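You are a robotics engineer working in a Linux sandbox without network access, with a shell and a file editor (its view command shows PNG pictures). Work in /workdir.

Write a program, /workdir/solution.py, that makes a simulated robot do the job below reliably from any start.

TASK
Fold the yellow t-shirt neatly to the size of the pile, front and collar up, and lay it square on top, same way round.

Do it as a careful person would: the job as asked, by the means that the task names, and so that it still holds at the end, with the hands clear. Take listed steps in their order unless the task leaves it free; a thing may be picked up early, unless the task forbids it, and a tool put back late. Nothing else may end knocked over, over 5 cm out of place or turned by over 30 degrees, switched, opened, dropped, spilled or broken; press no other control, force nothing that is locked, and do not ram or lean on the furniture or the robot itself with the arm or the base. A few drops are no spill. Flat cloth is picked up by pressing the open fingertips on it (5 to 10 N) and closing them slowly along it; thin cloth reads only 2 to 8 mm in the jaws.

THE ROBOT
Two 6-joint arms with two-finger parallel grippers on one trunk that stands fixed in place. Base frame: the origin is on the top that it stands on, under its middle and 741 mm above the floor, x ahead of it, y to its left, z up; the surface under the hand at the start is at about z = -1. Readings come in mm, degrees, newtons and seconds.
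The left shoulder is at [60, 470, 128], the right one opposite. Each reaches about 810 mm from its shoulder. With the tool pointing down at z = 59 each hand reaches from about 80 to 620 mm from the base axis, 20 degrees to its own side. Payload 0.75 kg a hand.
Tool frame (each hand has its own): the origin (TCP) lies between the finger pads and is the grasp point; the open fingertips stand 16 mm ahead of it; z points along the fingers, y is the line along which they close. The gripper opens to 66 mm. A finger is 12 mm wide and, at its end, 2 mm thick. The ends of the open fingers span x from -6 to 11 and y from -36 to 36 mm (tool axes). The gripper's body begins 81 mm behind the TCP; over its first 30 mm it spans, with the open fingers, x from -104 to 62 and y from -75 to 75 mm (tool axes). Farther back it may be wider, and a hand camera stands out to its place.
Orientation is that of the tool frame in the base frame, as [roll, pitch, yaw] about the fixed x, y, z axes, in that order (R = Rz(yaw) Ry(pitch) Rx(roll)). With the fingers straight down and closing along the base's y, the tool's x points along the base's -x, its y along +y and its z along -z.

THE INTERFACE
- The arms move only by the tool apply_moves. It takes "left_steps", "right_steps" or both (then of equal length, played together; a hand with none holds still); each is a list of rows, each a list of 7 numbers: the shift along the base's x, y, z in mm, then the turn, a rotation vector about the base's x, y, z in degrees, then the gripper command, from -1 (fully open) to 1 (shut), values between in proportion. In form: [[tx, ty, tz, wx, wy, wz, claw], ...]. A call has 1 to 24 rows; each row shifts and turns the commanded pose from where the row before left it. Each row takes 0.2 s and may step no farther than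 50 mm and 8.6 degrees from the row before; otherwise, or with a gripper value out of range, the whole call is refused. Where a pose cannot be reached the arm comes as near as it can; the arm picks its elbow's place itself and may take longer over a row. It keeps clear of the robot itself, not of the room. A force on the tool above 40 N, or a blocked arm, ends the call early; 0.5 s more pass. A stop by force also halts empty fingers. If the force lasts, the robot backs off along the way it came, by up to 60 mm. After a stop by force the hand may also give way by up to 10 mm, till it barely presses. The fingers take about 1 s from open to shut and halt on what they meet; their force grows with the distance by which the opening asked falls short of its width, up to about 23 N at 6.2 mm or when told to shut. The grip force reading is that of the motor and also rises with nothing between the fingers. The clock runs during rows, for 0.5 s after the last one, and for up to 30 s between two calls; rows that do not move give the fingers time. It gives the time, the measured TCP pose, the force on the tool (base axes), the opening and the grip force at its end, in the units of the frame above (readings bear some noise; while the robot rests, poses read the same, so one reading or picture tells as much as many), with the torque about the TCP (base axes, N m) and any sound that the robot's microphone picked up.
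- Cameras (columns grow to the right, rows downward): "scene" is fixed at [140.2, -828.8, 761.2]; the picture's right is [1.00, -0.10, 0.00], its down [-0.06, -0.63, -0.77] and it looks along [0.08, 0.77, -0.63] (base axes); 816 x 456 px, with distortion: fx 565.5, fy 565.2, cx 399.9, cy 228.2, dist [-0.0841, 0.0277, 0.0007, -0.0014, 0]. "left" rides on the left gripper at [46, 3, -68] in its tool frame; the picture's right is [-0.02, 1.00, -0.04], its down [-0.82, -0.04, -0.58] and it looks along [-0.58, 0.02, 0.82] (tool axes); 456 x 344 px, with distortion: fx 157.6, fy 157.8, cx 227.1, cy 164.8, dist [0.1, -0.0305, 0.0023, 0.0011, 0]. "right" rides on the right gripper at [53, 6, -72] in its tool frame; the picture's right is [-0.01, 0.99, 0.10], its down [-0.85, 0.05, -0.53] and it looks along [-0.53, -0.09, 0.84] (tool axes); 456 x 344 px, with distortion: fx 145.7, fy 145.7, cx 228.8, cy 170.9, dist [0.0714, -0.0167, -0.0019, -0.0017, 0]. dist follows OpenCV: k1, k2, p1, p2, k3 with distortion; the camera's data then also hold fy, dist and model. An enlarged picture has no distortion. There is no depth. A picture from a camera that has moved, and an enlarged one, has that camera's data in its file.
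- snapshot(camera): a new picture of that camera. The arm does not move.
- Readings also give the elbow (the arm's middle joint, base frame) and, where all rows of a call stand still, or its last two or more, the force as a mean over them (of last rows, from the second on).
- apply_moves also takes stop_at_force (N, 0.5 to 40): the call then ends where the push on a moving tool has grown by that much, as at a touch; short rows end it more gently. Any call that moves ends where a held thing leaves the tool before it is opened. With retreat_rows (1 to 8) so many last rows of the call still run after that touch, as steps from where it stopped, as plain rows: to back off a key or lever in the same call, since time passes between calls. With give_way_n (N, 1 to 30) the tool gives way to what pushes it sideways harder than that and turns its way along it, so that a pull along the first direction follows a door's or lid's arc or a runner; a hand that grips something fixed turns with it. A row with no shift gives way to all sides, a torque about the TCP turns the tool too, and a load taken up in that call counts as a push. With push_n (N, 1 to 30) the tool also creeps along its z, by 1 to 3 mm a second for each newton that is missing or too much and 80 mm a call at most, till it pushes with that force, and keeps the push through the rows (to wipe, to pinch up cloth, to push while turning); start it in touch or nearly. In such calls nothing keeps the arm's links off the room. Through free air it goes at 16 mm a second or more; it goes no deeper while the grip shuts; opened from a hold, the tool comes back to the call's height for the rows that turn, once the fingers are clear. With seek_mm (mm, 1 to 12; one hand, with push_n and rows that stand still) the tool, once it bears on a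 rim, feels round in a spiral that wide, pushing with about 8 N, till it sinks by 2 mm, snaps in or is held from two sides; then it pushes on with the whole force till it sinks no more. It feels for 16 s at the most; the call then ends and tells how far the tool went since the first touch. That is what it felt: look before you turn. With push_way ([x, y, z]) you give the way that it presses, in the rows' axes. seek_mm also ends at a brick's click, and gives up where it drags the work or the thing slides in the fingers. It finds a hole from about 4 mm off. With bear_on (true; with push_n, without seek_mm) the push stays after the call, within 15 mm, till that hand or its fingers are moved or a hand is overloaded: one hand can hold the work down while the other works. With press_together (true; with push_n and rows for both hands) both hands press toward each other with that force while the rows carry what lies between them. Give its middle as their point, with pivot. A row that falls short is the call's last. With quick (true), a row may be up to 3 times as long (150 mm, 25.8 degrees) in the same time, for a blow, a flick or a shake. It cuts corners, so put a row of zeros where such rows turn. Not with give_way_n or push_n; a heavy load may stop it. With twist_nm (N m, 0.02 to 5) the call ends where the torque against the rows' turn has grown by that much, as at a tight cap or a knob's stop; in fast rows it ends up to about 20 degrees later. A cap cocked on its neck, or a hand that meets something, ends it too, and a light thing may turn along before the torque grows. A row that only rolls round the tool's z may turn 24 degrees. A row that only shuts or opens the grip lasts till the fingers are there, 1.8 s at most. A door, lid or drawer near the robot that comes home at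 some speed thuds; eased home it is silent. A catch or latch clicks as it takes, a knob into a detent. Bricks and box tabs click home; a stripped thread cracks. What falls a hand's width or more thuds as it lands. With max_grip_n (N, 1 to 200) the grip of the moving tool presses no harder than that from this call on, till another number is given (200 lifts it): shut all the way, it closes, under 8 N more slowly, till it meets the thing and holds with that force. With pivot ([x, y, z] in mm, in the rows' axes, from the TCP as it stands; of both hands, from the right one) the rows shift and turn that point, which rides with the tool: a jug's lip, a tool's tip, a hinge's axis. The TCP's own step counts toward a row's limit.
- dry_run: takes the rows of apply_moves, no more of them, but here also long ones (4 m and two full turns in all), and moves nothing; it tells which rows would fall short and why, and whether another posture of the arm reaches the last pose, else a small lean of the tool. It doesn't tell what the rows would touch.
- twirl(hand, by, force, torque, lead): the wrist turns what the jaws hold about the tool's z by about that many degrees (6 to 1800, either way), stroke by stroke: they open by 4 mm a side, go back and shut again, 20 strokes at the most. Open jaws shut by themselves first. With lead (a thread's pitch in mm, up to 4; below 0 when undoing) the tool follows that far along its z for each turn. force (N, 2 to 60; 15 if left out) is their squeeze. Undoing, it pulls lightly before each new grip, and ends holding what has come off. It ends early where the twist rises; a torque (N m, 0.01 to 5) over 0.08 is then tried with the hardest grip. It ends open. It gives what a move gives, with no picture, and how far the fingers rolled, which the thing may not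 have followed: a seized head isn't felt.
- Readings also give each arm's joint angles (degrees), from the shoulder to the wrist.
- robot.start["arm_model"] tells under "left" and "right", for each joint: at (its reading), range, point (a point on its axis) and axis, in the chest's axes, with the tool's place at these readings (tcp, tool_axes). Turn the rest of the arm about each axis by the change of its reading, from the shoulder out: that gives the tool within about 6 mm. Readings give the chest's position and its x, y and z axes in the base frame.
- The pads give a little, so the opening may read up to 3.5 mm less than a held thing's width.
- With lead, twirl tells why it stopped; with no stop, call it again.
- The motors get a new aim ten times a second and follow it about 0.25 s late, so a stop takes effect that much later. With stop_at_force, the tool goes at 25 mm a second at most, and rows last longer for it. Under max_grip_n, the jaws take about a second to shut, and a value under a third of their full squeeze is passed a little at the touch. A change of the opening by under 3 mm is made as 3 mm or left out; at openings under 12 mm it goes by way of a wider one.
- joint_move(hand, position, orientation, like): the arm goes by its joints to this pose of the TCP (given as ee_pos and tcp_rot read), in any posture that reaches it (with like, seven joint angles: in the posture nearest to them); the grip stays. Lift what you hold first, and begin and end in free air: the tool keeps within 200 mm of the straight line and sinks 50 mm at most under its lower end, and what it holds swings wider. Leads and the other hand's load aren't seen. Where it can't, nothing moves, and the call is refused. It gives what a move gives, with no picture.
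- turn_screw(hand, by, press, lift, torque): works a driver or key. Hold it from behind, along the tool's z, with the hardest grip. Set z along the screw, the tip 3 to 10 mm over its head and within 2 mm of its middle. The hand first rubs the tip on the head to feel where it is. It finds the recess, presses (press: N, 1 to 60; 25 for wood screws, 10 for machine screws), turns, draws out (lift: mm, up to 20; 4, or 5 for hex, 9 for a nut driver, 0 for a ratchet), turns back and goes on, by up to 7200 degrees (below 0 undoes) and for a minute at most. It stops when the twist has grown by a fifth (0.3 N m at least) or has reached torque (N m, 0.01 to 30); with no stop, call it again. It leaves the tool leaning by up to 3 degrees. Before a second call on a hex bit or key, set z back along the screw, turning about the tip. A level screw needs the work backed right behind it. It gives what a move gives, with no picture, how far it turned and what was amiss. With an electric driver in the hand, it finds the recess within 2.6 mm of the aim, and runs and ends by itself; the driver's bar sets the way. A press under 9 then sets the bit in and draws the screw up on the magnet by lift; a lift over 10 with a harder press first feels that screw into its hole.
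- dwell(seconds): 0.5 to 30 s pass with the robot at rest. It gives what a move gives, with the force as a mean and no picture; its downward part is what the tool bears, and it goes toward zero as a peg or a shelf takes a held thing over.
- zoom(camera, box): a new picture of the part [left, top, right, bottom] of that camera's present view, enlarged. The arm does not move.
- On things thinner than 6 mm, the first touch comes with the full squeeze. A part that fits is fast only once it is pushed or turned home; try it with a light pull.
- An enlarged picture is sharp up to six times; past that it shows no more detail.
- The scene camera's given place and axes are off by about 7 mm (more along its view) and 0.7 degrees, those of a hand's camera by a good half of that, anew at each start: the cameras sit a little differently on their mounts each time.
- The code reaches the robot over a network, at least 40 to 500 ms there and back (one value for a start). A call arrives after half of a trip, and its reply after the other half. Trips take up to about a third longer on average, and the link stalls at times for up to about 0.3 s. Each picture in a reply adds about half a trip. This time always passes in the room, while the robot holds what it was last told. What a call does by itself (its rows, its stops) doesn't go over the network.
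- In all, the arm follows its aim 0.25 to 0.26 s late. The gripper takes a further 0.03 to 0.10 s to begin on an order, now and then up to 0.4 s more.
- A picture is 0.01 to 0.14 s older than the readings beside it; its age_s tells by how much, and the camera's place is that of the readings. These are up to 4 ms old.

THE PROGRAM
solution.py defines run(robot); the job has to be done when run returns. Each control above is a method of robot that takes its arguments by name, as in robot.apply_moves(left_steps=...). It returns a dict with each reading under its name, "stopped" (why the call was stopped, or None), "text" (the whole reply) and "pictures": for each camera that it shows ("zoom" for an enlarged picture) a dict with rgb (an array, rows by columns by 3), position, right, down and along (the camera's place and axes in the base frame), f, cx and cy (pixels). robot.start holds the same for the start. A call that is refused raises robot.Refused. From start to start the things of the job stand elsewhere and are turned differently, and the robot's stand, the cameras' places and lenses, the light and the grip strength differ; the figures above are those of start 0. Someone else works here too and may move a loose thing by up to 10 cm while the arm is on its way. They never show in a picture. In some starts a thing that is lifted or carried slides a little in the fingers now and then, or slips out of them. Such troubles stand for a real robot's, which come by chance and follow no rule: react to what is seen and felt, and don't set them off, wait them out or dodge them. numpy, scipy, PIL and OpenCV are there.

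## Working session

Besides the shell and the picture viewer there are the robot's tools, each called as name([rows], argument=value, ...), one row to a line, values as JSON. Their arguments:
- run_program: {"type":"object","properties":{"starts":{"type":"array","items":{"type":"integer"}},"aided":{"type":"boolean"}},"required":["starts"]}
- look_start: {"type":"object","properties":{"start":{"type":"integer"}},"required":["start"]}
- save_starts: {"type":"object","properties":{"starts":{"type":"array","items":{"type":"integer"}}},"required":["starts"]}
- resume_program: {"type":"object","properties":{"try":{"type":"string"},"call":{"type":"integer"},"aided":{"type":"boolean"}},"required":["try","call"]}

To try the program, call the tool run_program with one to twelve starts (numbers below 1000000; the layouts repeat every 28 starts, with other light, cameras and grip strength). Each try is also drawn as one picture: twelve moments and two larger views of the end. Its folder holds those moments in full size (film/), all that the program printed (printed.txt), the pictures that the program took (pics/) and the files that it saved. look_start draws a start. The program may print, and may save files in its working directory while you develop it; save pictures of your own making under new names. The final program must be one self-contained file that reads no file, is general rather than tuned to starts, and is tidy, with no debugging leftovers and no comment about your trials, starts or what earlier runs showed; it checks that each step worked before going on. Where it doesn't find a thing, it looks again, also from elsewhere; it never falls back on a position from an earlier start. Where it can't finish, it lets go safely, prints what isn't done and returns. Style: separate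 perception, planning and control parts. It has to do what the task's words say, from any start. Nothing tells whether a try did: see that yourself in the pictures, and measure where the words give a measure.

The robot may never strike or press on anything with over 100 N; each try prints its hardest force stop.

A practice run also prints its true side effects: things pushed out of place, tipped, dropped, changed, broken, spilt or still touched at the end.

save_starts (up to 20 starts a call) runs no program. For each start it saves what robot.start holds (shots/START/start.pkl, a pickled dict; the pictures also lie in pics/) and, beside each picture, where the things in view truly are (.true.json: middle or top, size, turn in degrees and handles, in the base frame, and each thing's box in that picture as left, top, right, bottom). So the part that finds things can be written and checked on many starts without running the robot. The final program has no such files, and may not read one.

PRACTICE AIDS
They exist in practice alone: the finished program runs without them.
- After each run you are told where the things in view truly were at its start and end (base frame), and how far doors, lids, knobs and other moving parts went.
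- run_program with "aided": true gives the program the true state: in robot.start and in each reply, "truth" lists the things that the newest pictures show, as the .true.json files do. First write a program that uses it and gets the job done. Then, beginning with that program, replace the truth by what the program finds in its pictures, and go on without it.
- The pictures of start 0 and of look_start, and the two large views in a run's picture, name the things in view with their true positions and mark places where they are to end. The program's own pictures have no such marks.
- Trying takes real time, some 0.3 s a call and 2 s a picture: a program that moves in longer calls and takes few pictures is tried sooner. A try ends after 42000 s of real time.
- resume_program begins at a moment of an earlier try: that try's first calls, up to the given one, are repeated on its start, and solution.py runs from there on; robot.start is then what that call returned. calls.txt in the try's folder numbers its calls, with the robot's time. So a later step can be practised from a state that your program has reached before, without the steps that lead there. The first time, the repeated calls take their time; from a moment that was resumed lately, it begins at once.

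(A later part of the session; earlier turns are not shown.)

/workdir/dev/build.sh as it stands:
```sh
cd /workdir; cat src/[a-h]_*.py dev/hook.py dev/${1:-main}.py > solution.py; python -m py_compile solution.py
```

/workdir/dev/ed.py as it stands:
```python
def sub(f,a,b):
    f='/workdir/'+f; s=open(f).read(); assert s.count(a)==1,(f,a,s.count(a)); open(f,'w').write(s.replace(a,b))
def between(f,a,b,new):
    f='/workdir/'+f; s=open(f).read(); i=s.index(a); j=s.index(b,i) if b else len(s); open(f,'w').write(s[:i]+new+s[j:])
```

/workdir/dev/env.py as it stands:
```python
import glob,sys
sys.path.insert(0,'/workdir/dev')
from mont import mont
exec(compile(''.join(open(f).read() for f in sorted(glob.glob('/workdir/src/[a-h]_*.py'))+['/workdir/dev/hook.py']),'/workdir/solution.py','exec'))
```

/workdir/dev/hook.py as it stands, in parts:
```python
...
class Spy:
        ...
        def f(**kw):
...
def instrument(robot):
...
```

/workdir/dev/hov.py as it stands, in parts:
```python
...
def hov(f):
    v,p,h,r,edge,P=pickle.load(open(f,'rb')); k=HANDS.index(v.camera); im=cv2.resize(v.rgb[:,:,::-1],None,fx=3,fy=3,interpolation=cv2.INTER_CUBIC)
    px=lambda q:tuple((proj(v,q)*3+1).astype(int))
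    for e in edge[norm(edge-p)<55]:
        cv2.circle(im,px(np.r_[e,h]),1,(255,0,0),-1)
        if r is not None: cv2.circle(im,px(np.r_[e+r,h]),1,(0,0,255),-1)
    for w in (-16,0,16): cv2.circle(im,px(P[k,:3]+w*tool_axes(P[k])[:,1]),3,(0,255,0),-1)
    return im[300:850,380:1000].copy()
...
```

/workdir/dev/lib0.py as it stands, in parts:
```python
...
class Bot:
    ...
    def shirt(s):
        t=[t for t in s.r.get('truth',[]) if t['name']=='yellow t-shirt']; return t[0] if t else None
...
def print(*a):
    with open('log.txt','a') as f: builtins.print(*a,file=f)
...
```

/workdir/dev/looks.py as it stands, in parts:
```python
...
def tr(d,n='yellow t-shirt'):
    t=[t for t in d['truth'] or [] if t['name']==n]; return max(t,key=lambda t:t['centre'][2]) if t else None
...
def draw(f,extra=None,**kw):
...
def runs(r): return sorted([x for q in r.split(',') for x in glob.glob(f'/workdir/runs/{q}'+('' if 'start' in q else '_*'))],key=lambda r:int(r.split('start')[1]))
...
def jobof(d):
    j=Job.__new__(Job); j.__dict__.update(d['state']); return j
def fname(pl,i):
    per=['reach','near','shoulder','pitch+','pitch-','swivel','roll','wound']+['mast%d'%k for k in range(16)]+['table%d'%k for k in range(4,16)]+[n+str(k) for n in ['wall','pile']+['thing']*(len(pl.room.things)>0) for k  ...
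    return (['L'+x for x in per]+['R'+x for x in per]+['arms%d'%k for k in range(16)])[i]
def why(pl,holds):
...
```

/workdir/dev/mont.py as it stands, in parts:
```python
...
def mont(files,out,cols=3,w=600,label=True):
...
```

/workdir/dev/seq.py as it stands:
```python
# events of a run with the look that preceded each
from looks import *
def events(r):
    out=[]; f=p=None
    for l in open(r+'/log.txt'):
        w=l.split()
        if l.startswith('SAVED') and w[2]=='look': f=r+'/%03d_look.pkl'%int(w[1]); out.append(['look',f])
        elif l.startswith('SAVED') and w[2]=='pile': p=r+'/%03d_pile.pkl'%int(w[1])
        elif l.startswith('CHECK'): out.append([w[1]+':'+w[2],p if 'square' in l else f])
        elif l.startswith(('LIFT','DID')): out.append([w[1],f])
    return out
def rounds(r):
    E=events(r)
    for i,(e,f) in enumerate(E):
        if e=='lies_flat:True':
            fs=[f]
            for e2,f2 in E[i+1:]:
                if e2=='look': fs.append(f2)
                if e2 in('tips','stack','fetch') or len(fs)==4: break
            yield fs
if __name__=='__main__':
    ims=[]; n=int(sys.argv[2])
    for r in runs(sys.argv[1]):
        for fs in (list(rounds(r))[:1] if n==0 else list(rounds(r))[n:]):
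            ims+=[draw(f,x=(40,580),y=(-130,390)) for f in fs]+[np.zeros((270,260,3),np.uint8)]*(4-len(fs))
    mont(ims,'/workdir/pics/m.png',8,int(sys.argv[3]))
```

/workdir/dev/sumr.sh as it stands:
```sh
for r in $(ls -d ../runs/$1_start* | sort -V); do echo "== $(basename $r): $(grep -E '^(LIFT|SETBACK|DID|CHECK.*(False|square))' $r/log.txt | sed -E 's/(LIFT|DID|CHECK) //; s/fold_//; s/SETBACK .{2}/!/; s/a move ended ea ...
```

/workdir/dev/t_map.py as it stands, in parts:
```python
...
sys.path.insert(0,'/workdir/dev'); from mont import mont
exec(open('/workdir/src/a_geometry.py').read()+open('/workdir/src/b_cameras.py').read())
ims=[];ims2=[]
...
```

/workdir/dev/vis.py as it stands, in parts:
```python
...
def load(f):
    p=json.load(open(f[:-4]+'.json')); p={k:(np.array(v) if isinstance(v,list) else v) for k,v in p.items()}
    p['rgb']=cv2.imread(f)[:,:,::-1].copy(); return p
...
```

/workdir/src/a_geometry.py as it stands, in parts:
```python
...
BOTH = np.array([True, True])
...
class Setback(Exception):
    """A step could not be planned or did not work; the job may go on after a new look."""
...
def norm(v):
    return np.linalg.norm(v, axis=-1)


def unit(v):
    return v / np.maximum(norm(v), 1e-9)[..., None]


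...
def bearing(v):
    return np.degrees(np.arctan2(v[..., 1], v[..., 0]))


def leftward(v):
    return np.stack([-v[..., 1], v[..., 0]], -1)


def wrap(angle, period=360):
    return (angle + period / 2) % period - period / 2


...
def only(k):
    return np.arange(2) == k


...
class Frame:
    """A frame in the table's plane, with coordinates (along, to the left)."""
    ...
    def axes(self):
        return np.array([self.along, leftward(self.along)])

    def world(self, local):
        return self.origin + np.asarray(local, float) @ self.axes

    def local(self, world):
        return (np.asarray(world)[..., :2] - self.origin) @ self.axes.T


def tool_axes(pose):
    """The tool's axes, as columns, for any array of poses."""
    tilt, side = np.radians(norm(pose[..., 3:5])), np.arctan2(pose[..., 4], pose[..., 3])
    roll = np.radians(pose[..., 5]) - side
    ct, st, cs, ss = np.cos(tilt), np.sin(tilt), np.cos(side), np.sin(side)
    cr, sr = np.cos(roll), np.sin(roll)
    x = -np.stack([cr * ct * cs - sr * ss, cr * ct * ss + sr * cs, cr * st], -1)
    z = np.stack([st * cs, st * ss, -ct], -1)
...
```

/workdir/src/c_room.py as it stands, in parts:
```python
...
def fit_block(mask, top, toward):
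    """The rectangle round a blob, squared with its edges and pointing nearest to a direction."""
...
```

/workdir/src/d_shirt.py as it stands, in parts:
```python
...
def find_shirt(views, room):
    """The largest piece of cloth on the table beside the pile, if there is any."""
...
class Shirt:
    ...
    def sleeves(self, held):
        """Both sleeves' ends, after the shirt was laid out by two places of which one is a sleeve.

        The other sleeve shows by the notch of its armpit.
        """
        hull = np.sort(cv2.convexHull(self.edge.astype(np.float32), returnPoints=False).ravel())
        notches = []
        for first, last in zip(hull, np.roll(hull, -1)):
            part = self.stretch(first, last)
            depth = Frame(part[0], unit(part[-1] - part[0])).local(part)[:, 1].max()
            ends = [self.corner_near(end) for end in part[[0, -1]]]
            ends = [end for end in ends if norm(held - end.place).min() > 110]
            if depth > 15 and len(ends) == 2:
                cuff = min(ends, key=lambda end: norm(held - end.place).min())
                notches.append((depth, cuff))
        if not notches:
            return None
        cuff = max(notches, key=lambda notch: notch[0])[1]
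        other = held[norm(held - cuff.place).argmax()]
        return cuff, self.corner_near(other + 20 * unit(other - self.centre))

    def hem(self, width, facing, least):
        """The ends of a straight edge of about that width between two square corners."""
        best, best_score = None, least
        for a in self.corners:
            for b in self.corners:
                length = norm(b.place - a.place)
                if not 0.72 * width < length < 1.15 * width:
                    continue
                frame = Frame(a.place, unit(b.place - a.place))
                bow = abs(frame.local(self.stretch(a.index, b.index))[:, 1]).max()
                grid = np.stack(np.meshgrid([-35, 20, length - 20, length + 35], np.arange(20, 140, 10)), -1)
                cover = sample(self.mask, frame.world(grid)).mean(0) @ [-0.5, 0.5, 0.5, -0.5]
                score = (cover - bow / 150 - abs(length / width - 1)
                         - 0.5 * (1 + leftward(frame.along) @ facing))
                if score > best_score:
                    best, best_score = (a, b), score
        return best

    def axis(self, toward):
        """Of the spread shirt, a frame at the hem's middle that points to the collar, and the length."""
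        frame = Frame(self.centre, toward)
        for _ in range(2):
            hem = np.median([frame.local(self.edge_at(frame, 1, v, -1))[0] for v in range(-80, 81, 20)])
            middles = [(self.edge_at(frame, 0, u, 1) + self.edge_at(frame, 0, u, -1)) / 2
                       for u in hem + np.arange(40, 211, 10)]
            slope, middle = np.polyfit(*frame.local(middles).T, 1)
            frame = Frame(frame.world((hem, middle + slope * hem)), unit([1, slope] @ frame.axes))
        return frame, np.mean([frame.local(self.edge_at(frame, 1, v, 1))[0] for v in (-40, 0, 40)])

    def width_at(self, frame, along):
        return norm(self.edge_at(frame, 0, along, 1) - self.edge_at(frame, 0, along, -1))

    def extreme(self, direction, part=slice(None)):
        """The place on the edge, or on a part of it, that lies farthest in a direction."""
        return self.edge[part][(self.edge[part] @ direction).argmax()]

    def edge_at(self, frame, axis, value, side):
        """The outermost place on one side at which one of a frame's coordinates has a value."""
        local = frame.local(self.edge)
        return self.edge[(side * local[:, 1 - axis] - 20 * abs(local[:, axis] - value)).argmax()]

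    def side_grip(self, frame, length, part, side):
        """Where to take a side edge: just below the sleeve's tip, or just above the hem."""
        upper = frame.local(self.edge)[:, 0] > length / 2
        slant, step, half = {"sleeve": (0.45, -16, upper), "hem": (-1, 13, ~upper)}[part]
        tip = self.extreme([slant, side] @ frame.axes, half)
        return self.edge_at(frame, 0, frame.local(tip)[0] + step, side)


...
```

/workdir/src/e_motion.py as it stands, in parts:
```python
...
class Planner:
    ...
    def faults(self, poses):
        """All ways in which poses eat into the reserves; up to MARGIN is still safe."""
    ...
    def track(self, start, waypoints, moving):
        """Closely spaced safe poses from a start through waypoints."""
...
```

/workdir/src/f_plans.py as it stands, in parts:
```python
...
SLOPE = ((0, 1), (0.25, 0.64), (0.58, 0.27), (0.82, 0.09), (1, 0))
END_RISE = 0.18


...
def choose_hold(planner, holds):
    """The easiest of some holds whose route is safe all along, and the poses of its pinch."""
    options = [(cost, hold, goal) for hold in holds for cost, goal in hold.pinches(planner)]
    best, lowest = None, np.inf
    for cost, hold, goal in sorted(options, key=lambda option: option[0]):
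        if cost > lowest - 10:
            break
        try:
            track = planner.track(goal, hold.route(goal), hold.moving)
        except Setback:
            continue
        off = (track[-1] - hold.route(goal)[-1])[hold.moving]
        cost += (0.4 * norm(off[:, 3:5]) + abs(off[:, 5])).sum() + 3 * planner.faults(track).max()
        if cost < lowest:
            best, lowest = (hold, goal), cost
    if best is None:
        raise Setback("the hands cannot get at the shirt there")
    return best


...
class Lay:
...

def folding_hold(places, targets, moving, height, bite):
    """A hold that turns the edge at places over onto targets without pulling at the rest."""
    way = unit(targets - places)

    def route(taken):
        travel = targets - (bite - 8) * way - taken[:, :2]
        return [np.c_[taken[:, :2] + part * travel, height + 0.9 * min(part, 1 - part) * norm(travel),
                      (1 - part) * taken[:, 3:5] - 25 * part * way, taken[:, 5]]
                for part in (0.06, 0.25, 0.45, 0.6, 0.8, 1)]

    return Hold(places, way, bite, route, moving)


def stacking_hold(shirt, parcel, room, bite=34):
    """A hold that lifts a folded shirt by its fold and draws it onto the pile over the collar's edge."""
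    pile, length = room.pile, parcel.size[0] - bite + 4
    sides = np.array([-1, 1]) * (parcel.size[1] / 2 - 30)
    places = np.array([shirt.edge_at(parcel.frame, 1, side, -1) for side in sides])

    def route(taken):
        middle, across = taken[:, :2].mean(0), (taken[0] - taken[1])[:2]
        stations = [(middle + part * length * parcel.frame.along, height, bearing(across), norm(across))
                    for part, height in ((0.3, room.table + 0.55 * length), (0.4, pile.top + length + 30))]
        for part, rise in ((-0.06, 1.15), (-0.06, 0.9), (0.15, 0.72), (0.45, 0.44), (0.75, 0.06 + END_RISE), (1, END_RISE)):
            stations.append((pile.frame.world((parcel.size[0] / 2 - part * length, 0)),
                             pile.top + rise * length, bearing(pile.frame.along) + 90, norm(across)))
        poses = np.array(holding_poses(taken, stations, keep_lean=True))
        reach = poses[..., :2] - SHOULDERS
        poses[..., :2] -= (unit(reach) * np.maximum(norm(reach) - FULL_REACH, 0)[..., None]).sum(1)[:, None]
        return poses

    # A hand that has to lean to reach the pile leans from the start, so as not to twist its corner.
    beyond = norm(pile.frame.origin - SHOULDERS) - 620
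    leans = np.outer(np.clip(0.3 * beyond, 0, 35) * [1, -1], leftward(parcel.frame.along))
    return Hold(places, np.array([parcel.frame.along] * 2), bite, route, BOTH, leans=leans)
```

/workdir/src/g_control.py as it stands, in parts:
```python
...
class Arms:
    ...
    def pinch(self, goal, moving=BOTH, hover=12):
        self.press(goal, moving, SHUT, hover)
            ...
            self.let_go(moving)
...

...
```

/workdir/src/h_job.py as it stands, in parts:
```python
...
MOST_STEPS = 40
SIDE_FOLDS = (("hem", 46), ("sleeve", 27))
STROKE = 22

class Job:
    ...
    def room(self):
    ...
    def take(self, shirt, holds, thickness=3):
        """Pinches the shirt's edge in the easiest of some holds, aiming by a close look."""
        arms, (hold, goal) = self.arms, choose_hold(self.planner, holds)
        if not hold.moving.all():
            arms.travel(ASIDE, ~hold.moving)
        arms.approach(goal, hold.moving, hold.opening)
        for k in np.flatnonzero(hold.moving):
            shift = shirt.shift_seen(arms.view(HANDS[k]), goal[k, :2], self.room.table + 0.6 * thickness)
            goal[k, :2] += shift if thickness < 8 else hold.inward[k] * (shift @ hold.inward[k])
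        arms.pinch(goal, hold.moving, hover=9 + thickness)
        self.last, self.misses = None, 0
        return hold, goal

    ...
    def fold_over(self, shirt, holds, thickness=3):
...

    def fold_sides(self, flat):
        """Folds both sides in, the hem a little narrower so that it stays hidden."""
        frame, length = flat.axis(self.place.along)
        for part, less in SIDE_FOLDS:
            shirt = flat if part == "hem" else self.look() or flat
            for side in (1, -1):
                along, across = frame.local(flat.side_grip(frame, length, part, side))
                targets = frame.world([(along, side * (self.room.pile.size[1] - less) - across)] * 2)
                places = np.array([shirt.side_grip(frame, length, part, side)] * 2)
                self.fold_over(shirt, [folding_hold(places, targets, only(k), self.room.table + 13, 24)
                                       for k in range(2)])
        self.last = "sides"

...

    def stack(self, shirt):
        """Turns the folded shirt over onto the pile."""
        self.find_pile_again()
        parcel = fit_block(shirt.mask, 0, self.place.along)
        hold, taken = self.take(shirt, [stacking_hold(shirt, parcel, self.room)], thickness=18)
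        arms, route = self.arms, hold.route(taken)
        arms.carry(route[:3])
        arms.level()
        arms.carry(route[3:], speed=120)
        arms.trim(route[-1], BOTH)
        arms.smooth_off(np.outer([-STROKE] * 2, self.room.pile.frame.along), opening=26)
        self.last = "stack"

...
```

```bash
cd /workdir; rm -rf src_022; cp -r src src_022; cd dev; python - <<'E'
from ed import *
sub('src/a_geometry.py','''        return (np.asarray(world)[..., :2] - self.origin) @ self.axes.T
''','''        return (np.asarray(world)[..., :2] - self.origin) @ self.axes.T

    def mirrored(self, world):
        """Where places get to when they are folded over the frame's first axis."""
        return self.world(self.local(world) * [1, -1])


def line_through(first, second):
    return Frame(first, unit(second - first))
''')
sub('src/d_shirt.py',"Frame(part[0], unit(part[-1] - part[0])).local","line_through(part[0], part[-1]).local")
sub('src/d_shirt.py',"Frame(a.place, unit(b.place - a.place))","line_through(a.place, b.place)")
sub('src/d_shirt.py','''            middles = [(self.edge_at(frame, 0, u, 1) + self.edge_at(frame, 0, u, -1)) / 2
                       for u in hem + np.arange(40, 211, 10)]
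''','''            middles = [self.middle_at(frame, u) for u in hem + np.arange(40, 211, 10)]
''')
sub('src/d_shirt.py','''    def extreme(self''','''    def middle_at(self, frame, along):
        return (self.edge_at(frame, 0, along, 1) + self.edge_at(frame, 0, along, -1)) / 2

    def extreme(self''')
sub('src/f_plans.py','''def stacking_hold(''','''def side_folds(shirt, toward, side, room):
    """Holds that fold one side in: for both hands at once, and for one hand in two steps.

    Taken alone, the hem's corner is turned about a line to the armpit, so as not to drag the sleeve.
    """
    frame, length = shirt.axis(toward)
    half, height = room.pile.size[1] / 2, room.table + 13
    foot, head = frame.world([(0, side * (half - HEM_INSET)), (length, side * (half - SHOULDER_INSET))])
    crease, slant = line_through(foot, head), line_through(foot, shirt.edge_at(frame, 0, 0.48 * length, side))
    grips = np.array([shirt.side_grip(frame, length, part, side) for part in ("hem", "sleeve")])
    at_once = [folding_hold(places, crease, BOTH, height, 24) for places in (grips, grips[::-1])]
    in_steps = [[folding_hold(np.array([grip, grip]), line, only(k), height, 24) for k in range(2)]
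                for grip, line in zip(grips, (slant, crease))]
    return at_once, in_steps


def half_fold(shirt, toward, room):
    """The hold that lays the hem of a strip on its collar."""
    strip = fit_block(shirt.mask, 0, toward)
    end = strip.size[0] / 2
    frame = line_through(shirt.middle_at(strip.frame, 30 - end), shirt.middle_at(strip.frame, end - 90))
    reach = shirt.width_at(frame, 0) / 2 - 20
    places = np.array([shirt.edge_at(frame, 1, side, -1) for side in (-reach, reach)])
    middle = (frame.local(places)[:, 0].mean() + frame.local(shirt.edge)[:, 0].max() + OVER) / 2
    crease = Frame(frame.world((middle, 0)), leftward(frame.along))
    return folding_hold(places, crease, BOTH, room.table + 20, 32)


def stacking_hold(''')
between('src/f_plans.py','def folding_hold(','    def route(taken):\n        travel','''def folding_hold(places, crease, moving, height, bite):
    """A hold that turns the edge at places over a crease without pulling at the rest."""
    targets = crease.mirrored(places)
    way = unit(targets - places)

''')
sub('src/f_plans.py','END_RISE = 0.18\n','END_RISE = 0.22\nHEM_INSET, SHOULDER_INSET, OVER = 20, 12, 0\n')
sub('src/f_plans.py','''        stations = [(middle + part''','''        skew = wrap(bearing(places[0] - places[1]) - bearing(parcel.frame.along) + 90)
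        stations = [(middle + part''')
sub('src/f_plans.py','bearing(pile.frame.along) + 90, norm(across)))','bearing(pile.frame.along) + 90 + skew / 2, norm(across)))')
sub('src/f_plans.py','''    if best is None:
        raise Setback("the hands cannot get at the shirt there")
    return best''','''    return best''')
sub('src/f_plans.py','''whose route is safe all along, and the poses of its pinch."""''','''whose route is safe all along, with the poses of its pinch; or None."""''')
sub('src/h_job.py','''        arms, (hold, goal) = self.arms, choose_hold(self.planner, holds)
''','''        choice = choose_hold(self.planner, holds)
        if choice is None:
            raise Setback("the hands cannot get at the shirt there")
        arms, (hold, goal) = self.arms, choice
''')
between('src/h_job.py','    def fold_sides(','    def stack(','''    def fold_sides(self, shirt):
        for side in (1, -1):
            at_once, in_steps = side_folds(shirt, self.place.along, side, self.room)
            for holds in [at_once] if TWO and choose_hold(self.planner, at_once) else in_steps:
                self.fold_over(shirt, holds)
        self.last = "sides"

    def fold_half(self, shirt):
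        self.fold_over(shirt, [half_fold(shirt, self.place.along, self.room)], thickness=8)
        self.last = "half"

''')
sub('src/h_job.py','SIDE_FOLDS = (("hem", 46), ("sleeve", 27))\nSTROKE = 22','TWO = True\nSTROKE = 12')
E
cat > t_side.py <<'E'
from seq import *
for r in runs(sys.argv[1]):
    for fs in list(rounds(r))[:1]:
        d=pickle.load(open(fs[0],'rb')); j=jobof(d); s=find_shirt(d['views'],j.room); o=[]
        for side in (1,-1):
            a,b=side_folds(s,j.place.along,side,j.room)
            for H in [a]+b:
                c=choose_hold(j.planner,H); o.append(None if c is None else c[1][c[0].moving][:,[0,1,3,4,5]].ravel().round().astype(int).tolist())
        print(r[-7:],o)
        if o[0] is None: why(j.planner,side_folds(s,j.place.along,1,j.room)[0])
E
python t_side.py 022
```

```text
_start0 [[214, -113, 13, -2, -3, 521, -25, 20, 2, 3], [518, -25, 14, 6, 23], [214, -113, 0, 0, 1], None, [513, 268, 23, -10, -24], [225, 350, 0, 0, -1]]
_start1 [[529, -66, 44, -12, -13, 220, -142, 0, 0, 2], [526, -67, 8, 4, 24], [220, -142, 0, 0, 2], None, [524, 234, 0, 0, -22], [221, 305, 0, 0, 0]]
_start2 [[487, -6, 19, -2, -5, 171, -48, 0, 0, -3], [484, -6, 12, 4, 19], [171, -48, 0, 0, -3], None, [505, 294, 2, -1, -27], [236, 362, 0, 0, -5]]
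_start6 [[220, -110, 12, -1, 0, 502, -50, 8, 1, 5], [499, -51, 5, 3, 24], [220, -110, 0, 0, 4], None, [497, 250, 20, -7, -20], [193, 307, 0, 0, 2]]
_start8 [[224, -110, 11, -2, -4, 536, -72, 12, 0, 0], [533, -72, 9, 3, 20], [224, -110, 0, 0, -1], None, [540, 229, 10, -4, -25], [238, 312, 0, 0, -3]]
start13 [[486, -9, 20, -2, -5, 170, -57, -13, -3, 5], [483, -9, 11, 4, 20], [170, -57, -14, -3, 5], None, [499, 287, 0, 0, -25], [201, 381, -17, -1, 4]]
start14 [[501, -11, 24, -4, -7, 188, -65, -29, -12, 19], [498, -11, 14, 5, 18], [188, -65, -29, -12, -161], None, [523, 285, 14, -7, -27], [236, 355, 0, 0, -5]]
start16 [[521, -66, 45, -10, -11, 209, -137, 0, 0, -2], [518, -66, 7, 3, 20], [209, -137, 0, 0, -2], None, [524, 226, 0, 0, -26], [236, 317, 0, 0, -4]]
start17 [[143, -45, 0, 0, -5, 467, -27, 7, 0, -5], [464, -28, 4, 1, 15], [143, -45, 0, 0, -5], None, [505, 259, 10, -5, -29], [209, 327, 0, 0, -7]]
start18 [[247, -140, 24, -9, -13, 546, -42, 20, 3, 7], [543, -42, 15, 7, 26], [247, -140, 29, -8, -11], None, [523, 246, 0, 0, -17], [219, 312, 0, 0, 3]]
start23 [[203, -100, 4, -1, -5, 519, -48, 14, 0, -2], [516, -48, 10, 3, 17], [203, -100, 4, -1, -5], None, [542, 249, 14, -7, -29], [251, 346, 0, 0, -6]]
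start27 [[182, -81, -15, -3, 8, 506, -15, 22, 0, 0], [503, -15, 19, 7, 22], [182, -81, -15, -3, 8], None, [503, 278, 18, -8, -23], [204, 363, -10, 0, 0]]
```

```bash
cd /workdir/dev; cp main.py main22.py; cat > main.py <<'E'
_run=run
def run(robot):
    global MOST_STEPS
    MOST_STEPS=4
    spy=instrument(robot)
    for n in ('is_strip','is_parcel','lies_square'): globals()[n]=lambda *a,f=globals()[n]:f(*a) or True
    _run(spy)
E
sh build.sh; for s in 27 17 14 1; do python - <<E
from seq import *
print(list(rounds('/workdir/runs/022_start$s'))[0][0])
E
done > resume.txt; cat resume.txt; sed -n 120,124p ../runs/022_start27/calls.txt | cut -c1-150
```

```text
/workdir/runs/022_start27/122_look.pkl
/workdir/runs/022_start17/123_look.pkl
/workdir/runs/022_start14/169_look.pkl
/workdir/runs/022_start1/124_look.pkl
120 166.3 s apply_moves
121 166.5 s snapshot
122 166.7 s snapshot
123 169.2 s apply_moves
124 171.4 s apply_moves
```

resume_program(try="022_start27", call=122, aided=true)

```text
start 27: the program ran to its end; ended at 336 s after 109 calls; force stops 0; side effects: none; picture: runs/023_start27/film.png
truly, at the start (base frame, mm): yellow t-shirt middle [171.0, 41.0, 20.0], its own corners (two of the hem, then the upper outer ends) [[185.0, 28.0, -5.0], [177.0, 94.0, -5.0], [172.0, 136.0, -1.0], [201.0, -53.0, -5.0]], the middle of its top edge [218.0, 146.0, -5.0], 24% lying open; folded yellow t-shirt middle [128.0, -203.0, 46.0], turned -104.0 degrees; folded yellow t-shirt middle [136.0, -213.0, 25.0], turned -103.0 degrees; folded yellow t-shirt middle [131.0, -205.0, 4.0], turned -106.0 degrees; price sign middle [477.0, -281.0, 45.0], turned -62.0 degrees
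truly, at the end (base frame, mm): yellow t-shirt middle [329.0, 138.0, 0.0], its own corners (two of the hem, then the upper outer ends) [[170.0, -71.0, 6.0], [112.0, 180.0, -4.0], [317.0, 350.0, -4.0], [476.0, -40.0, 9.0]], the middle of its top edge [502.0, 206.0, -4.0], 84% lying open; folded yellow t-shirt middle [128.0, -203.0, 46.0], turned -104.0 degrees; price sign middle [477.0, -281.0, 45.0], turned -62.0 degrees; folded yellow t-shirt middle [136.0, -213.0, 25.0], turned -103.0 degrees
Trying again, since no safe way for the arms was found.
Not done: the t-shirt does not lie neatly folded on the pile, since it would not come to lie as it should.
```

```bash
cd /workdir/dev; sh sumr.sh 023; grep -B14 -A3 -m1 SETBACK ../runs/023_start27/log.txt | cut -c1-200; python looks.py 023 all 6 310
```

```text
== 023_start27: sides !no safe way for the arms was found',) half tips ends !it would not come to lie as it should',) 
  #167 [1] t235 look/travel/follow 3 r [ 300 -160  390    9   10   90] err [0.6 0.4 0.6] F [-3.3, -3.7, -4.8] op 66.0
SAVED 169 look
CHECK is_strip True
  #170 [2] t240 approach/travel/follow 10 l [510 190 102   8  10  70] err [-4.8  7.2 -1.3] F [-6.7, 5.5, -1.1] op 39.8
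  #170 [2] t240 approach/travel/follow 10 r [521 106 102  19  46  71] err [ -9.9   1.1 -10.7] F [-2.7, -2.7, 0.2] op 40.0
  #171 [1] t241 approach/move/follow 2 l [510 190  42   8  10  70] err [0.2 2.4 5.4] F [0.2, 0.8, 1.2] op 39.8
  #171 [1] t241 approach/move/follow 2 r [521 106  42  17  44  71] err [-3.6 -0.9 -0.5] F [-0.9, -0.7, 1.2] op 40.0
SHIFT left [509.9 189.7] [-2 15]
SHIFT right [520.5 105.8] [12  4]
  #174 [4] t243 press/move/follow 1 l [509 190  15  11   9  69] err [-2.1  1.5 -3.3] F [4.1, -2.7, 0.3] op 39.8
  #174 [4] t243 press/move/follow 1 r [533 107  15  23  42  69] err [ 2.3 -8.8 -6.2] F [-4.8, -5.9, 0.5] op 40.0
  #175 [6] t244 trim/move/follow 1 r [531 115  15  22  45  68] err [ 1.3 -7.3 -6.1] F [-6.3, -5.8, 1.3] op 40.0
  #176 [24] t248 take/pinch/press 8 l [509 190  15  11   9  69] err [  1.8   0.3 -19.3] F [0.8, -0.4, 10.3] op 1.8
  #176 [24] t248 take/pinch/press 8 r [531 115  15  22  45  68] err [ 0.   1.5 -9.2] F [-2.5, -2.4, 7.6] op 1.8
SETBACK ('no safe way for the arms was found',)
DID fold_half
  #177 [12] t249 set_down/let_go/grip 1 r [531 115   1  22  45  68] err [12.7 -6.7  6.1] F [4.0, 0.4, 7.7] op 42.1
  #178 [8] t250 withdraw/move/follow 2 r [517  87  77  22  45  68] err [ -0.6  -2.6 -30.7] F [4.9, 4.5, -1.7] op 42.9
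```

View /workdir/pics/m.png

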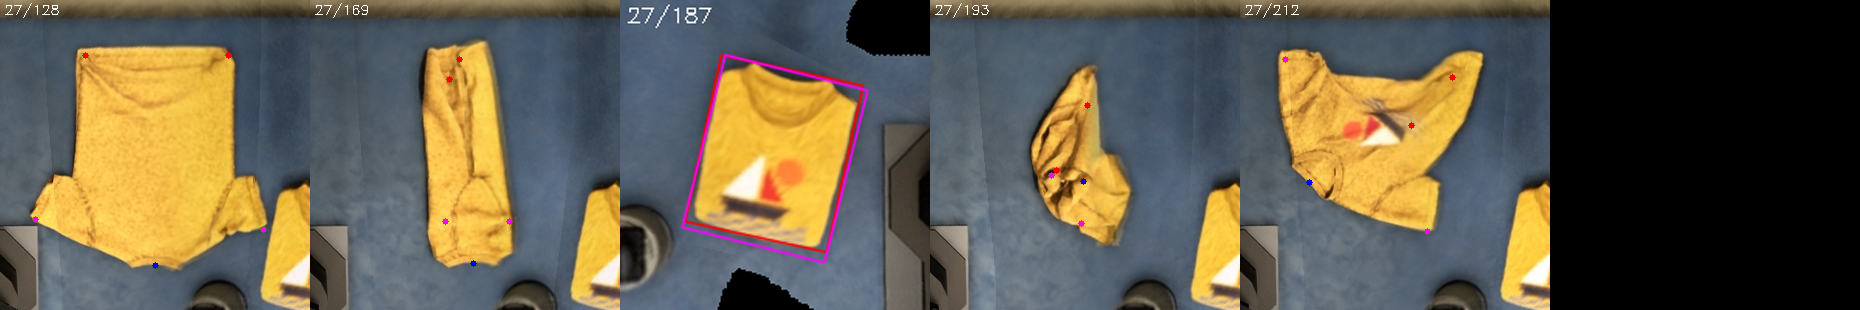

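```bash
cd /workdir/dev; sed -n '/CHECK lies_flat/,/DID fold_sides/p' ../runs/023_start27/log.txt | grep -v 'approach\|take/travel' | cut -c1-170; ls ../runs/023_start27/pics | grep png | tr '\n' ' '; cat hov.py mont.py
```

```text
CHECK lies_flat True
SHIFT left [183.1 -80.5] [4 2]
SHIFT right [504.4 -15.4] [ 8 -6]
  #133 [2] t179 press/move/follow 1 l [187 -78  10 -15  -3   7] err [-4.9  0.1 -4.3] F [0.8, -4.9, 1.8] op 32.0
  #133 [2] t179 press/move/follow 1 r [512 -21  10  25   0   0] err [ 0.8 -4.8  3.1] F [1.0, -0.2, 0.9] op 32.0
  #134 [4] t180 trim/move/follow 1 l [192 -79   9 -15  -3   7] err [-7.4  0.6 -3.1] F [0.6, -2.6, 0.5] op 32.0
  #134 [4] t180 trim/move/follow 1 r [512 -17   2  25   0   0] err [ 0.4 -8.1  0.6] F [-3.7, -5.9, 0.6] op 32.0
  #135 [4] t181 trim/move/follow 1 r [512 -14   3  25   0   0] err [ 0.8 -8.6 -0.5] F [-5.0, -6.4, 1.1] op 32.0
  #136 [36] t188 take/pinch/press 7 l [192 -79   9 -15  -3   7] err [ -7.2  -1.5 -13.3] F [0.6, -0.9, 7.5] op 3.9
  #136 [36] t188 take/pinch/press 7 r [512 -14   3  25   0   0] err [ 1.2 -0.5 -1.8] F [-4.4, -4.1, 7.2] op 2.1
  #137 [29] t192 carry/move/follow 14 l [181 176   5   0 -25   7] err [-6.3 -0.8  4.8] F [0.5, -3.9, -1.0] op 3.4
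  #137 [29] t192 carry/move/follow 14 r [503 116   5  32  29   0] err [ 4.2 -4.9  0.5] F [0.4, -2.5, 5.2] op 2.1
  #138 [8] t193 trim/move/follow 1 l [187 177   1   0 -25   7] err [-6.1 -1.1  8.6] F [-0.8, -0.8, 1.9] op 3.4
  #138 [8] t193 trim/move/follow 1 r [500 120   5  33  29   0] err [ 7.8 -6.   1.3] F [1.7, 0.2, 5.1] op 2.1
  #139 [6] t194 trim/move/follow 1 r [496 121   4  33  29   0] err [11.3 -7.2  1.6] F [3.2, 2.3, 7.8] op 2.1
  #140 [7] t195 fold_over/smooth_off/grip 1 l [187 177   1   0 -25   7] err [-5.7 -1.1  8.1] F [0.5, -0.6, 1.5] op 16.4
  #140 [7] t195 fold_over/smooth_off/grip 1 r [496 121   4  33  29   0] err [ 8.5 -3.3  4.6] F [3.8, 3.7, 6.8] op 15.1
  #141 [11] t196 smooth_off/move/follow 5 l [187 207  71   0 -25   7] err [-8.6  4.3 -1.9] F [-0.6, 1.0, -2.6] op 16.4
  #141 [11] t196 smooth_off/move/follow 5 r [496 151  74  38  39   0] err [ -0.6  -8.9 -40.4] F [-0.1, 1.0, -2.6] op 16.1
SHIFT left [503.4 278.3] [2 2]
  #146 [1] t204 press/move/follow 1 l [505 280  10  18  -9 -26] err [-2.1 -1.7  5.2] F [0.7, -1.2, 1.6] op 32.2
  #147 [2] t205 trim/move/follow 1 l [507 282   0  19  -9 -26] err [-1.7 -2.8  5.6] F [1.5, -0.2, 0.9] op 32.2
  #148 [17] t208 take/pinch/press 7 l [507 282   0  19  -9 -26] err [ 0.5 -6.1 -3.2] F [-1.1, -1.1, 10.2] op 2.1
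  #149 [15] t210 carry/move/follow 7 l [458 171   5  10  23 -26] err [-2.7  3.6 -6.6] F [-5.5, 4.8, 1.2] op 2.1
  #150 [4] t211 trim/move/follow 1 l [461 168  11  10  23 -26] err [-2.1  4.6 -7.1] F [-3.8, 6.2, 1.1] op 2.1
  #151 [6] t212 fold_over/smooth_off/grip 1 l [461 168  11  10  23 -26] err [-1.8  4.3 -7.2] F [1.0, -1.8, 0.4] op 16.1
  #152 [5] t214 smooth_off/move/follow 5 l [449 140  81  10  23 -26] err [ -2.1   3.1 -21.8] F [0.9, 0.3, -2.7] op 16.1
SHIFT left [200.5 364.9] [4 2]
  #157 [1] t220 press/move/follow 1 l [204 367  10 -13   0   0] err [ 0.6 -1.2  2.9] F [0.9, 0.0, 1.9] op 32.0
  #158 [2] t221 trim/move/follow 1 l [204 368   2 -13   0   0] err [ 0.5 -1.1  2.2] F [0.2, -1.3, 1.7] op 32.0
  #159 [11] t223 take/pinch/press 7 l [204 368   2 -13   0   0] err [ 1.3 -1.3 -7.3] F [-0.2, -0.1, 10.0] op 2.3
  #160 [21] t227 carry/move/follow 15 l [192  65   5   1  25   0] err [ 0.7  6.8 -1.6] F [-0.8, 6.6, 1.9] op 2.3
  #161 [6] t228 trim/move/follow 1 l [191  59   7   1  25   0] err [ 2.3  6.5 -2.2] F [-0.1, 6.6, 0.8] op 2.3
  #162 [11] t230 fold_over/smooth_off/grip 1 l [191  59   7   1  25   0] err [ 2.4  7.  -2. ] F [-0.7, 1.3, -1.6] op 16.1
  #163 [9] t231 smooth_off/move/follow 5 l [190  29  77   1  25   0] err [  2.7   5.9 -18.6] F [-1.0, 0.5, -3.1] op 16.4
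DID fold_sides
148_right.png 150_left.png 151_right.png 153_left.png 155_right.png 158_left.png 159_right.png 175_left.png 187_left.png 197_left.png 198_right.png 200_left.png 201_right.png 205_left.png 206_right.png 220_right.png 222_right.png 224_left.png 225_right.png 227_left.png 228_right.png 231_left.png 232_right.png 245_left.png 246_right.png 248_left.png 249_right.png 252_left.png 253_right.png from looks import *
def proj(v,p):
    l=(p-v.place)@v.axes; return v.centre+v.focal*v.distort(l[...,:2]/l[...,2:])
def hov(f):
    v,p,h,r,edge,P=pickle.load(open(f,'rb')); k=HANDS.index(v.camera); im=cv2.resize(v.rgb[:,:,::-1],None,fx=3,fy=3,interpolation=cv2.INTER_CUBIC)
    px=lambda q:tuple((proj(v,q)*3+1).astype(int))
    for e in edge[norm(edge-p)<55]:
        cv2.circle(im,px(np.r_[e,h]),1,(255,0,0),-1)
        if r is not None: cv2.circle(im,px(np.r_[e+r,h]),1,(0,0,255),-1)
    for w in (-16,0,16): cv2.circle(im,px(P[k,:3]+w*tool_axes(P[k])[:,1]),3,(0,255,0),-1)
    return im[300:850,380:1000].copy()
if __name__=='__main__':
    ims=[]
    for r in runs(sys.argv[1]): ims+=[hov(f) for f in sorted(glob.glob(r+'/*.pk'))]
    mont(ims,'/workdir/pics/h.png',int(sys.argv[2]),int(sys.argv[3]))
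import sys,cv2,numpy as np,os
def mont(files,out,cols=3,w=600,label=True):
    ims=[]
    for f in files:
        im=cv2.imread(f) if isinstance(f,str) else f
        s=w/im.shape[1]; im=cv2.resize(im,(w,int(im.shape[0]*s)),interpolation=cv2.INTER_AREA if s<1 else cv2.INTER_CUBIC)
        if label and isinstance(f,str): cv2.putText(im,os.path.basename(f)[:-4],(4,16),0,0.55,(0,0,255),2)
        ims.append(im)
    rows=[]
    for i in range(0,len(ims),cols):
        r=ims[i:i+cols]; h=max(a.shape[0] for a in r)
        r=[np.pad(a,((0,h-a.shape[0]),(0,0),(0,0))) for a in r]+[np.zeros((h,w,3),np.uint8)]*(cols-len(r))
        rows.append(np.hstack(r))
    cv2.imwrite(out,np.vstack(rows))
if __name__=='__main__':
    mont(sys.argv[3:],'/workdir/pics/m.png',int(sys.argv[1]),int(sys.argv[2]))
```

```bash
cd /workdir/dev; python - <<'E'
from looks import *
d=pickle.load(open('../runs/023_start27/169_look.pkl','rb')); j=jobof(d); s=find_shirt(d['views'],j.room); pl=j.planner
h=half_fold(s,j.place.along,j.room); g=choose_hold(pl,[h])[1]; print(g,pl.faults(pl.track(g,h.route(g),BOTH)).max())
g[1,0]+=12
aim=np.array([[509,190,-9,11,9,69],[531,115,1,22,45,68.]])
try: pl.track(aim,h.route(g),BOTH)
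except Setback as e:
    t=e.__traceback__.tb_next.tb_frame.f_locals['track']; F=pl.faults(t)
    for p,f in list(zip(t,F))[::4]: print(p.ravel().round(),f.max().round(),fname(pl,f.argmax()))
from hov import hov
mont([cv2.resize(draw('../runs/023_start27/169_look.pkl',x=(60,580),y=(-100,400)),None,fx=2.4,fy=2.4)]+[hov(f) for f in sorted(glob.glob('../runs/023_start27/1[4-7]*.pk'))],'../pics/m.png',5,390)
E
```

```text
[[509.9 189.7  -7.8   7.9   9.9  70. ]
 [520.5 105.8  -7.8  16.1  43.5  71. ]] 0.6521262901882423
[509. 190.  -9.  11.   9.  69. 531. 115.   1.  22.  45.  68.] 0.0 Rshoulder
[494. 188.  20.  10.   9.  70. 515. 107.  24.  19.  43.  70.] 0.0 arms9
[473. 187.  45.  10.   9.  70. 494. 103.  47.  17.  41.  71.] 0.0 Lreach
[448. 184.  68.  11.   7.  70. 467. 101.  71.  17.  39.  71.] 0.0 Lreach
[422. 182.  91.  12.   6.  70. 441.  98.  95.  18.  37.  71.] 0.0 Lreach
[396. 180. 115.  14.   5.  70. 414.  96. 120.  18.  35.  71.] 0.0 Lreach
[370. 178. 139.  15.   4.  70. 386.  94. 145.  18.  34.  70.] 0.0 Lreach
[343. 176. 163.  16.   3.  70. 358.  92. 170.  18.  33.  70.] 0.0 Lreach
[315. 173. 171.  17.   3.  70. 328.  89. 178.  19.  32.  70.] 0.0 Lreach
[285. 171. 161.  18.   2.  70. 296.  87. 169.  20.  32.  70.] 0.0 Lreach
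[256. 169. 145.  18.   2.  70. 267.  84. 151.  20.  32.  70.] 0.0 Lreach
[229. 166. 121.  18.   2.  69. 239.  82. 126.  20.  32.  69.] 0.0 Lreach
[203. 164.  97.  17.   3.  68. 211.  80. 101.  20.  33.  69.] 0.0 Lreach
[176. 162.  72.  15.   1.  68. 183.  77.  75.  16.  32.  70.] 1.0 Lroll
[158. 160.  56.  16.  -2.  69. 164.  76.  59.  13.  30.  72.] 15.0 Lroll
[149. 160.  48.  21.  -6.  72. 155.  75.  50.  14.  28.  74.] 46.0 Lroll
[140. 159.  40.  27.  -9.  75. 145.  74.  42.  16.  26.  76.] 18.0 Lroll
[125. 158.  27.  28. -11.  77. 129.  73.  27.  13.  24.  78.] 0.0 Lreach
```

View /workdir/pics/m.png

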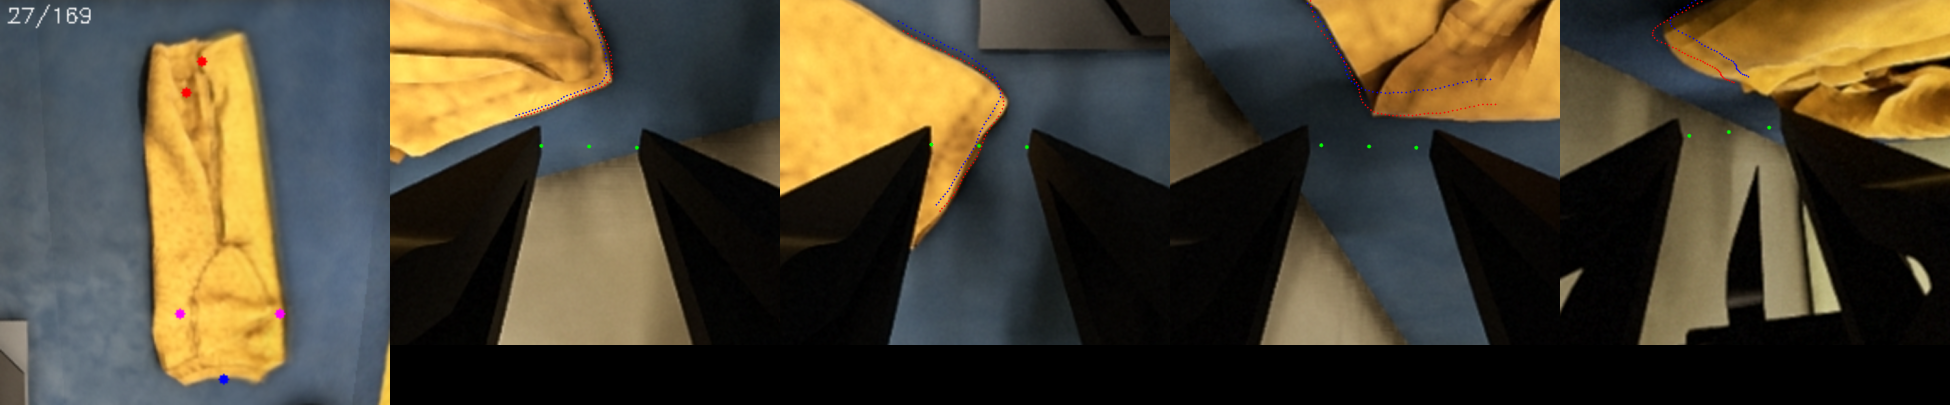

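```bash
cd /workdir/runs; grep -h SETBACK 01[89]_*/log.txt 02*/log.txt | sed -E 's/[0-9]+/N/g' | cut -c1-150 | sort | uniq -c | sort -rn; grep -l -E "slipped|left the|leaves|no longer" 0*/log.txt 0*/printed.txt | tr '\n' ' '; cd ../dev; python - <<'E'
from looks import *
for r in sorted(glob.glob('../runs/0[12]*')):
    P=[];S=[]
    for f in sorted(glob.glob(r+'/*_pile.pkl')+glob.glob(r+'/*_look.pkl'))[:14]:
        try: d=pickle.load(open(f,'rb'))
        except Exception: break
        t=tr(d,'folded yellow t-shirt') if 'truth' in d else None
        if t: P.append(t['centre'][:2])
        t=tr(d,'price sign') if 'truth' in d else None
        if t: S.append(t['centre'][:2])
    if P and (np.ptp(P,axis=0).max()>5 or (S and np.ptp(S,axis=0).max()>5)): print(r,P[0],P[-1],S[:1],S[-1:])
E
```

```text
     42 SETBACK ('the fingers did not catch the cloth',)
     26 SETBACK ('a move ended early: stopped in row N (right hand): the force on the tool passed its limit at N N (the readings are from after the stop); the
     22 SETBACK ('the hands cannot get at the shirt there',)
      7 SETBACK ('the shirt is not where it was seen',)
      7 SETBACK ('it would not come to lie as it should',)
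      5 SETBACK ('no safe way for the arms was found',)
      4 SETBACK ('a hand did not get where it was sent',)
      2 SETBACK ('a move ended early: stopped in row N (left hand): the held thing left the tool; the commanded pose is now the measured one',)
      1 SETBACK ('a move ended early: stopped in row N (right hand): the held thing left the tool; the commanded pose is now the measured one',)
011_start12/log.txt 014_start8/log.txt 015_start2/log.txt 019_start11/log.txt 019_start14/log.txt 022_start14/log.txt 014_start8/printed.txt 015_start2/printed.txt 019_start11/printed.txt 022_start14/printed.txt 
```

```bash
cd /workdir/dev; sh sumr.sh 022 | sed -E "s/the fingers did not catch the cloth',\)/NOCATCH/g; s/the hands cannot get at the shirt there',\)/CANT/g; s/the shirt is not where it was seen',\)/NOTSEEN/g; s/the force on the tool passed its limit at//g; s/\(the readings are from after the stop\)//g" | cut -c1-260; grep -B8 -m1 SETBACK ../runs/022_start8/log.txt | cut -c1-160;  grep -h -B4 "left the tool" ../runs/019_start11/log.txt ../runs/022_start14/log.txt | cut -c1-160 | head -30
```

```text
== 022_start0: tips hem lies_flat-NO sleeves hem sides half stack OK 
== 022_start1: tips sleeves hem sides half stack lies_square-NO tips !CANT lies_square-NO tips !CANT ! 1 (right hand):  46 N  fetch ! 1 (right hand):  51 N  fetch ! 1 (right hand):  51 N  fetch ! 1 (right hand):  50 N  fetch !NOCATCH fetch ! 1 (right hand):  5
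== 022_start2: tips sleeves hem sides half stack OK 
== 022_start6: tips sleeves hem sides half is_parcel-NO tips ends sleeves ends sleeves hem sides is_strip-NO tips ends sleeves ends sleeves hem sides half is_parcel-NO tips sleeves ends !CANT ends !CANT fetch tips ends !CANT ends !CANT fetch tips sleeves hem l
== 022_start8: tips hem lies_flat-NO sleeves hem lies_flat-NO sleeves hem sides !NOCATCH half half stack OK 
== 022_start13: tips sleeves hem lies_flat-NO sleeves hem sides half stack OK 
== 022_start14: tips sleeves ends sleeves hem sides is_strip-NO tips sleeves sleeves sleeves ends ! 1 (right hand): the held thing left the tool tips !NOTSEEN fetch tips !NOTSEEN tips !NOTSEEN fetch tips ends !CANT ends !CANT fetch tips ends sleeves ends sleev
== 022_start16: tips hem lies_flat-NO sleeves hem lies_flat-NO sleeves hem sides is_strip-NO tips ends sleeves sleeves ends !CANT ends !CANT fetch tips sleeves sleeves ends ends !CANT ends !CANT fetch tips sleeves ends hem lies_flat-NO sleeves hem sides is_str
== 022_start17: tips sleeves hem sides half stack lies_square-NO tips !CANT lies_square-NO tips !CANT !NOCATCH fetch !NOCATCH fetch !NOCATCH fetch !NOCATCH fetch !NOCATCH fetch !NOCATCH fetch !NOCATCH fetch !NOCATCH fetch !NOCATCH fetch !NOCATCH fetch !NOCATCH
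== 022_start18: tips hem lies_flat-NO sleeves hem sides is_strip-NO tips ends !CANT ends !CANT fetch tips !NOCATCH tips ends hem lies_flat-NO sleeves hem sides half stack lies_square-NO tips !CANT lies_square-NO tips !CANT take_off_pile tips sleeves hem lies_f
== 022_start23: tips sleeves hem sides half stack OK 
== 022_start27: tips sleeves hem sides half stack OK 
  #246 [6] t343 trim/move/follow 1 l [557 117  10   2 -11 -86] err [-1.1  1.2  2.2] F [0.5, 0.1, 1.4] op 39.4
  #246 [6] t343 trim/move/follow 1 r [550   9  11   0  43  91] err [-4.   0.6  1.3] F [-0.1, 0.3, 1.9] op 39.8
  #247 [27] t346 take/pinch/press 8 l [557 117  10   2 -11 -86] err [ -1.3  -2.  -11.2] F [-1.3, 1.9, 8.0] op 0.0
  #247 [27] t346 take/pinch/press 8 r [550   9  11   0  43  91] err [-0.4  3.8 -0.4] F [-1.4, 0.4, 8.2] op 2.7
  #248 [17] t347 pinch/let_go/grip 1 l [557 117  -6   2 -11 -86] err [5.4 0.2 6.3] F [7.8, -2.7, 10.5] op 42.5
  #248 [17] t347 pinch/let_go/grip 1 r [550   9   5   0  43  91] err [ 4.3 -0.1  5.1] F [-1.9, -2.4, 8.9] op 42.5
  #249 [12] t348 withdraw/move/follow 3 l [556 125  83   4 -12 -86] err [ -6.3  -1.5 -28.6] F [-1.1, 0.4, -2.1] op 42.8
  #249 [12] t348 withdraw/move/follow 3 r [550 -19  84   0  43  91] err [ -2.2  -0.  -29. ] F [6.5, 3.1, -1.7] op 42.8
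SETBACK ('the fingers did not catch the cloth',)
  #169 [4] t238 pinch/press/move 1 l [500 -50  12  27 -12 -21] err [-6.3  1.1 -6. ] F [-4.6, 6.6, -0.2] op 32.0
  #170 [10] t239 press/trim/move 1 l [505 -51  12  28 -13 -21] err [-7.1 -1.4 -4.1] F [1.4, -1.9, 1.4] op 32.0
  #171 [32] t242 take/pinch/press 7 l [505 -51  12  28 -13 -21] err [  0.6  -0.1 -10.9] F [-2.0, 3.8, 6.7] op 1.5
  #172 [21] t244 fold_over/carry/move 7 l [536  77   7   4 -25 -22] err [-19.4 -47.   23. ] F [-0.7, 0.7, 0.6] op 0.0
   !! stopped in row 5 (left hand): the held thing left the tool; the commanded pose is now the measured one ['stopped in row 5 (left hand): the held thing left
SETBACK ('a move ended early: stopped in row 5 (left hand): the held thing left the tool; the commanded pose is now the measured one',)
--
    self.send(rows, moving, quick=quick)
    ~~~~~~~~~^^^^^^^^^^^^^^^^^^^^^^^^^^^
  File "solution.py", line 1017, in send
    raise Setback(f"a move ended early: {trouble}")
sol.Setback: a move ended early: stopped in row 5 (left hand): the held thing left the tool; the commanded pose is now the measured one
--
  #318 [5] t453 carry/move/follow 1 l [111 274 441   5 -19  78] err [-0.4 -5.8  1.4] F [0.3, -7.3, 3.5] op 4.0
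  #318 [5] t453 carry/move/follow 1 r [ 79 -90 441   1  23  85] err [ 2.3 10.7 -8.3] F [1.5, 5.2, -1.9] op 3.8
  #319 [9] t454 carry/move/follow 1 l [112 284 441   5 -19  79] err [ 0.6 -1.1  3. ] F [1.5, 0.1, -0.7] op 3.8
  #319 [9] t454 carry/move/follow 1 r [  78 -100  441    0   22   85] err [-0.5  6.2 -4.5] F [-0.2, -1.6, -1.6] op 0.0
   !! stopped in row 1 (right hand): the held thing left the tool; the commanded pose is now the measured one ['stopped in row 1 (right hand): the held thing le
SETBACK ('a move ended early: stopped in row 1 (right hand): the held thing left the tool; the commanded pose is now the measured one',)
```

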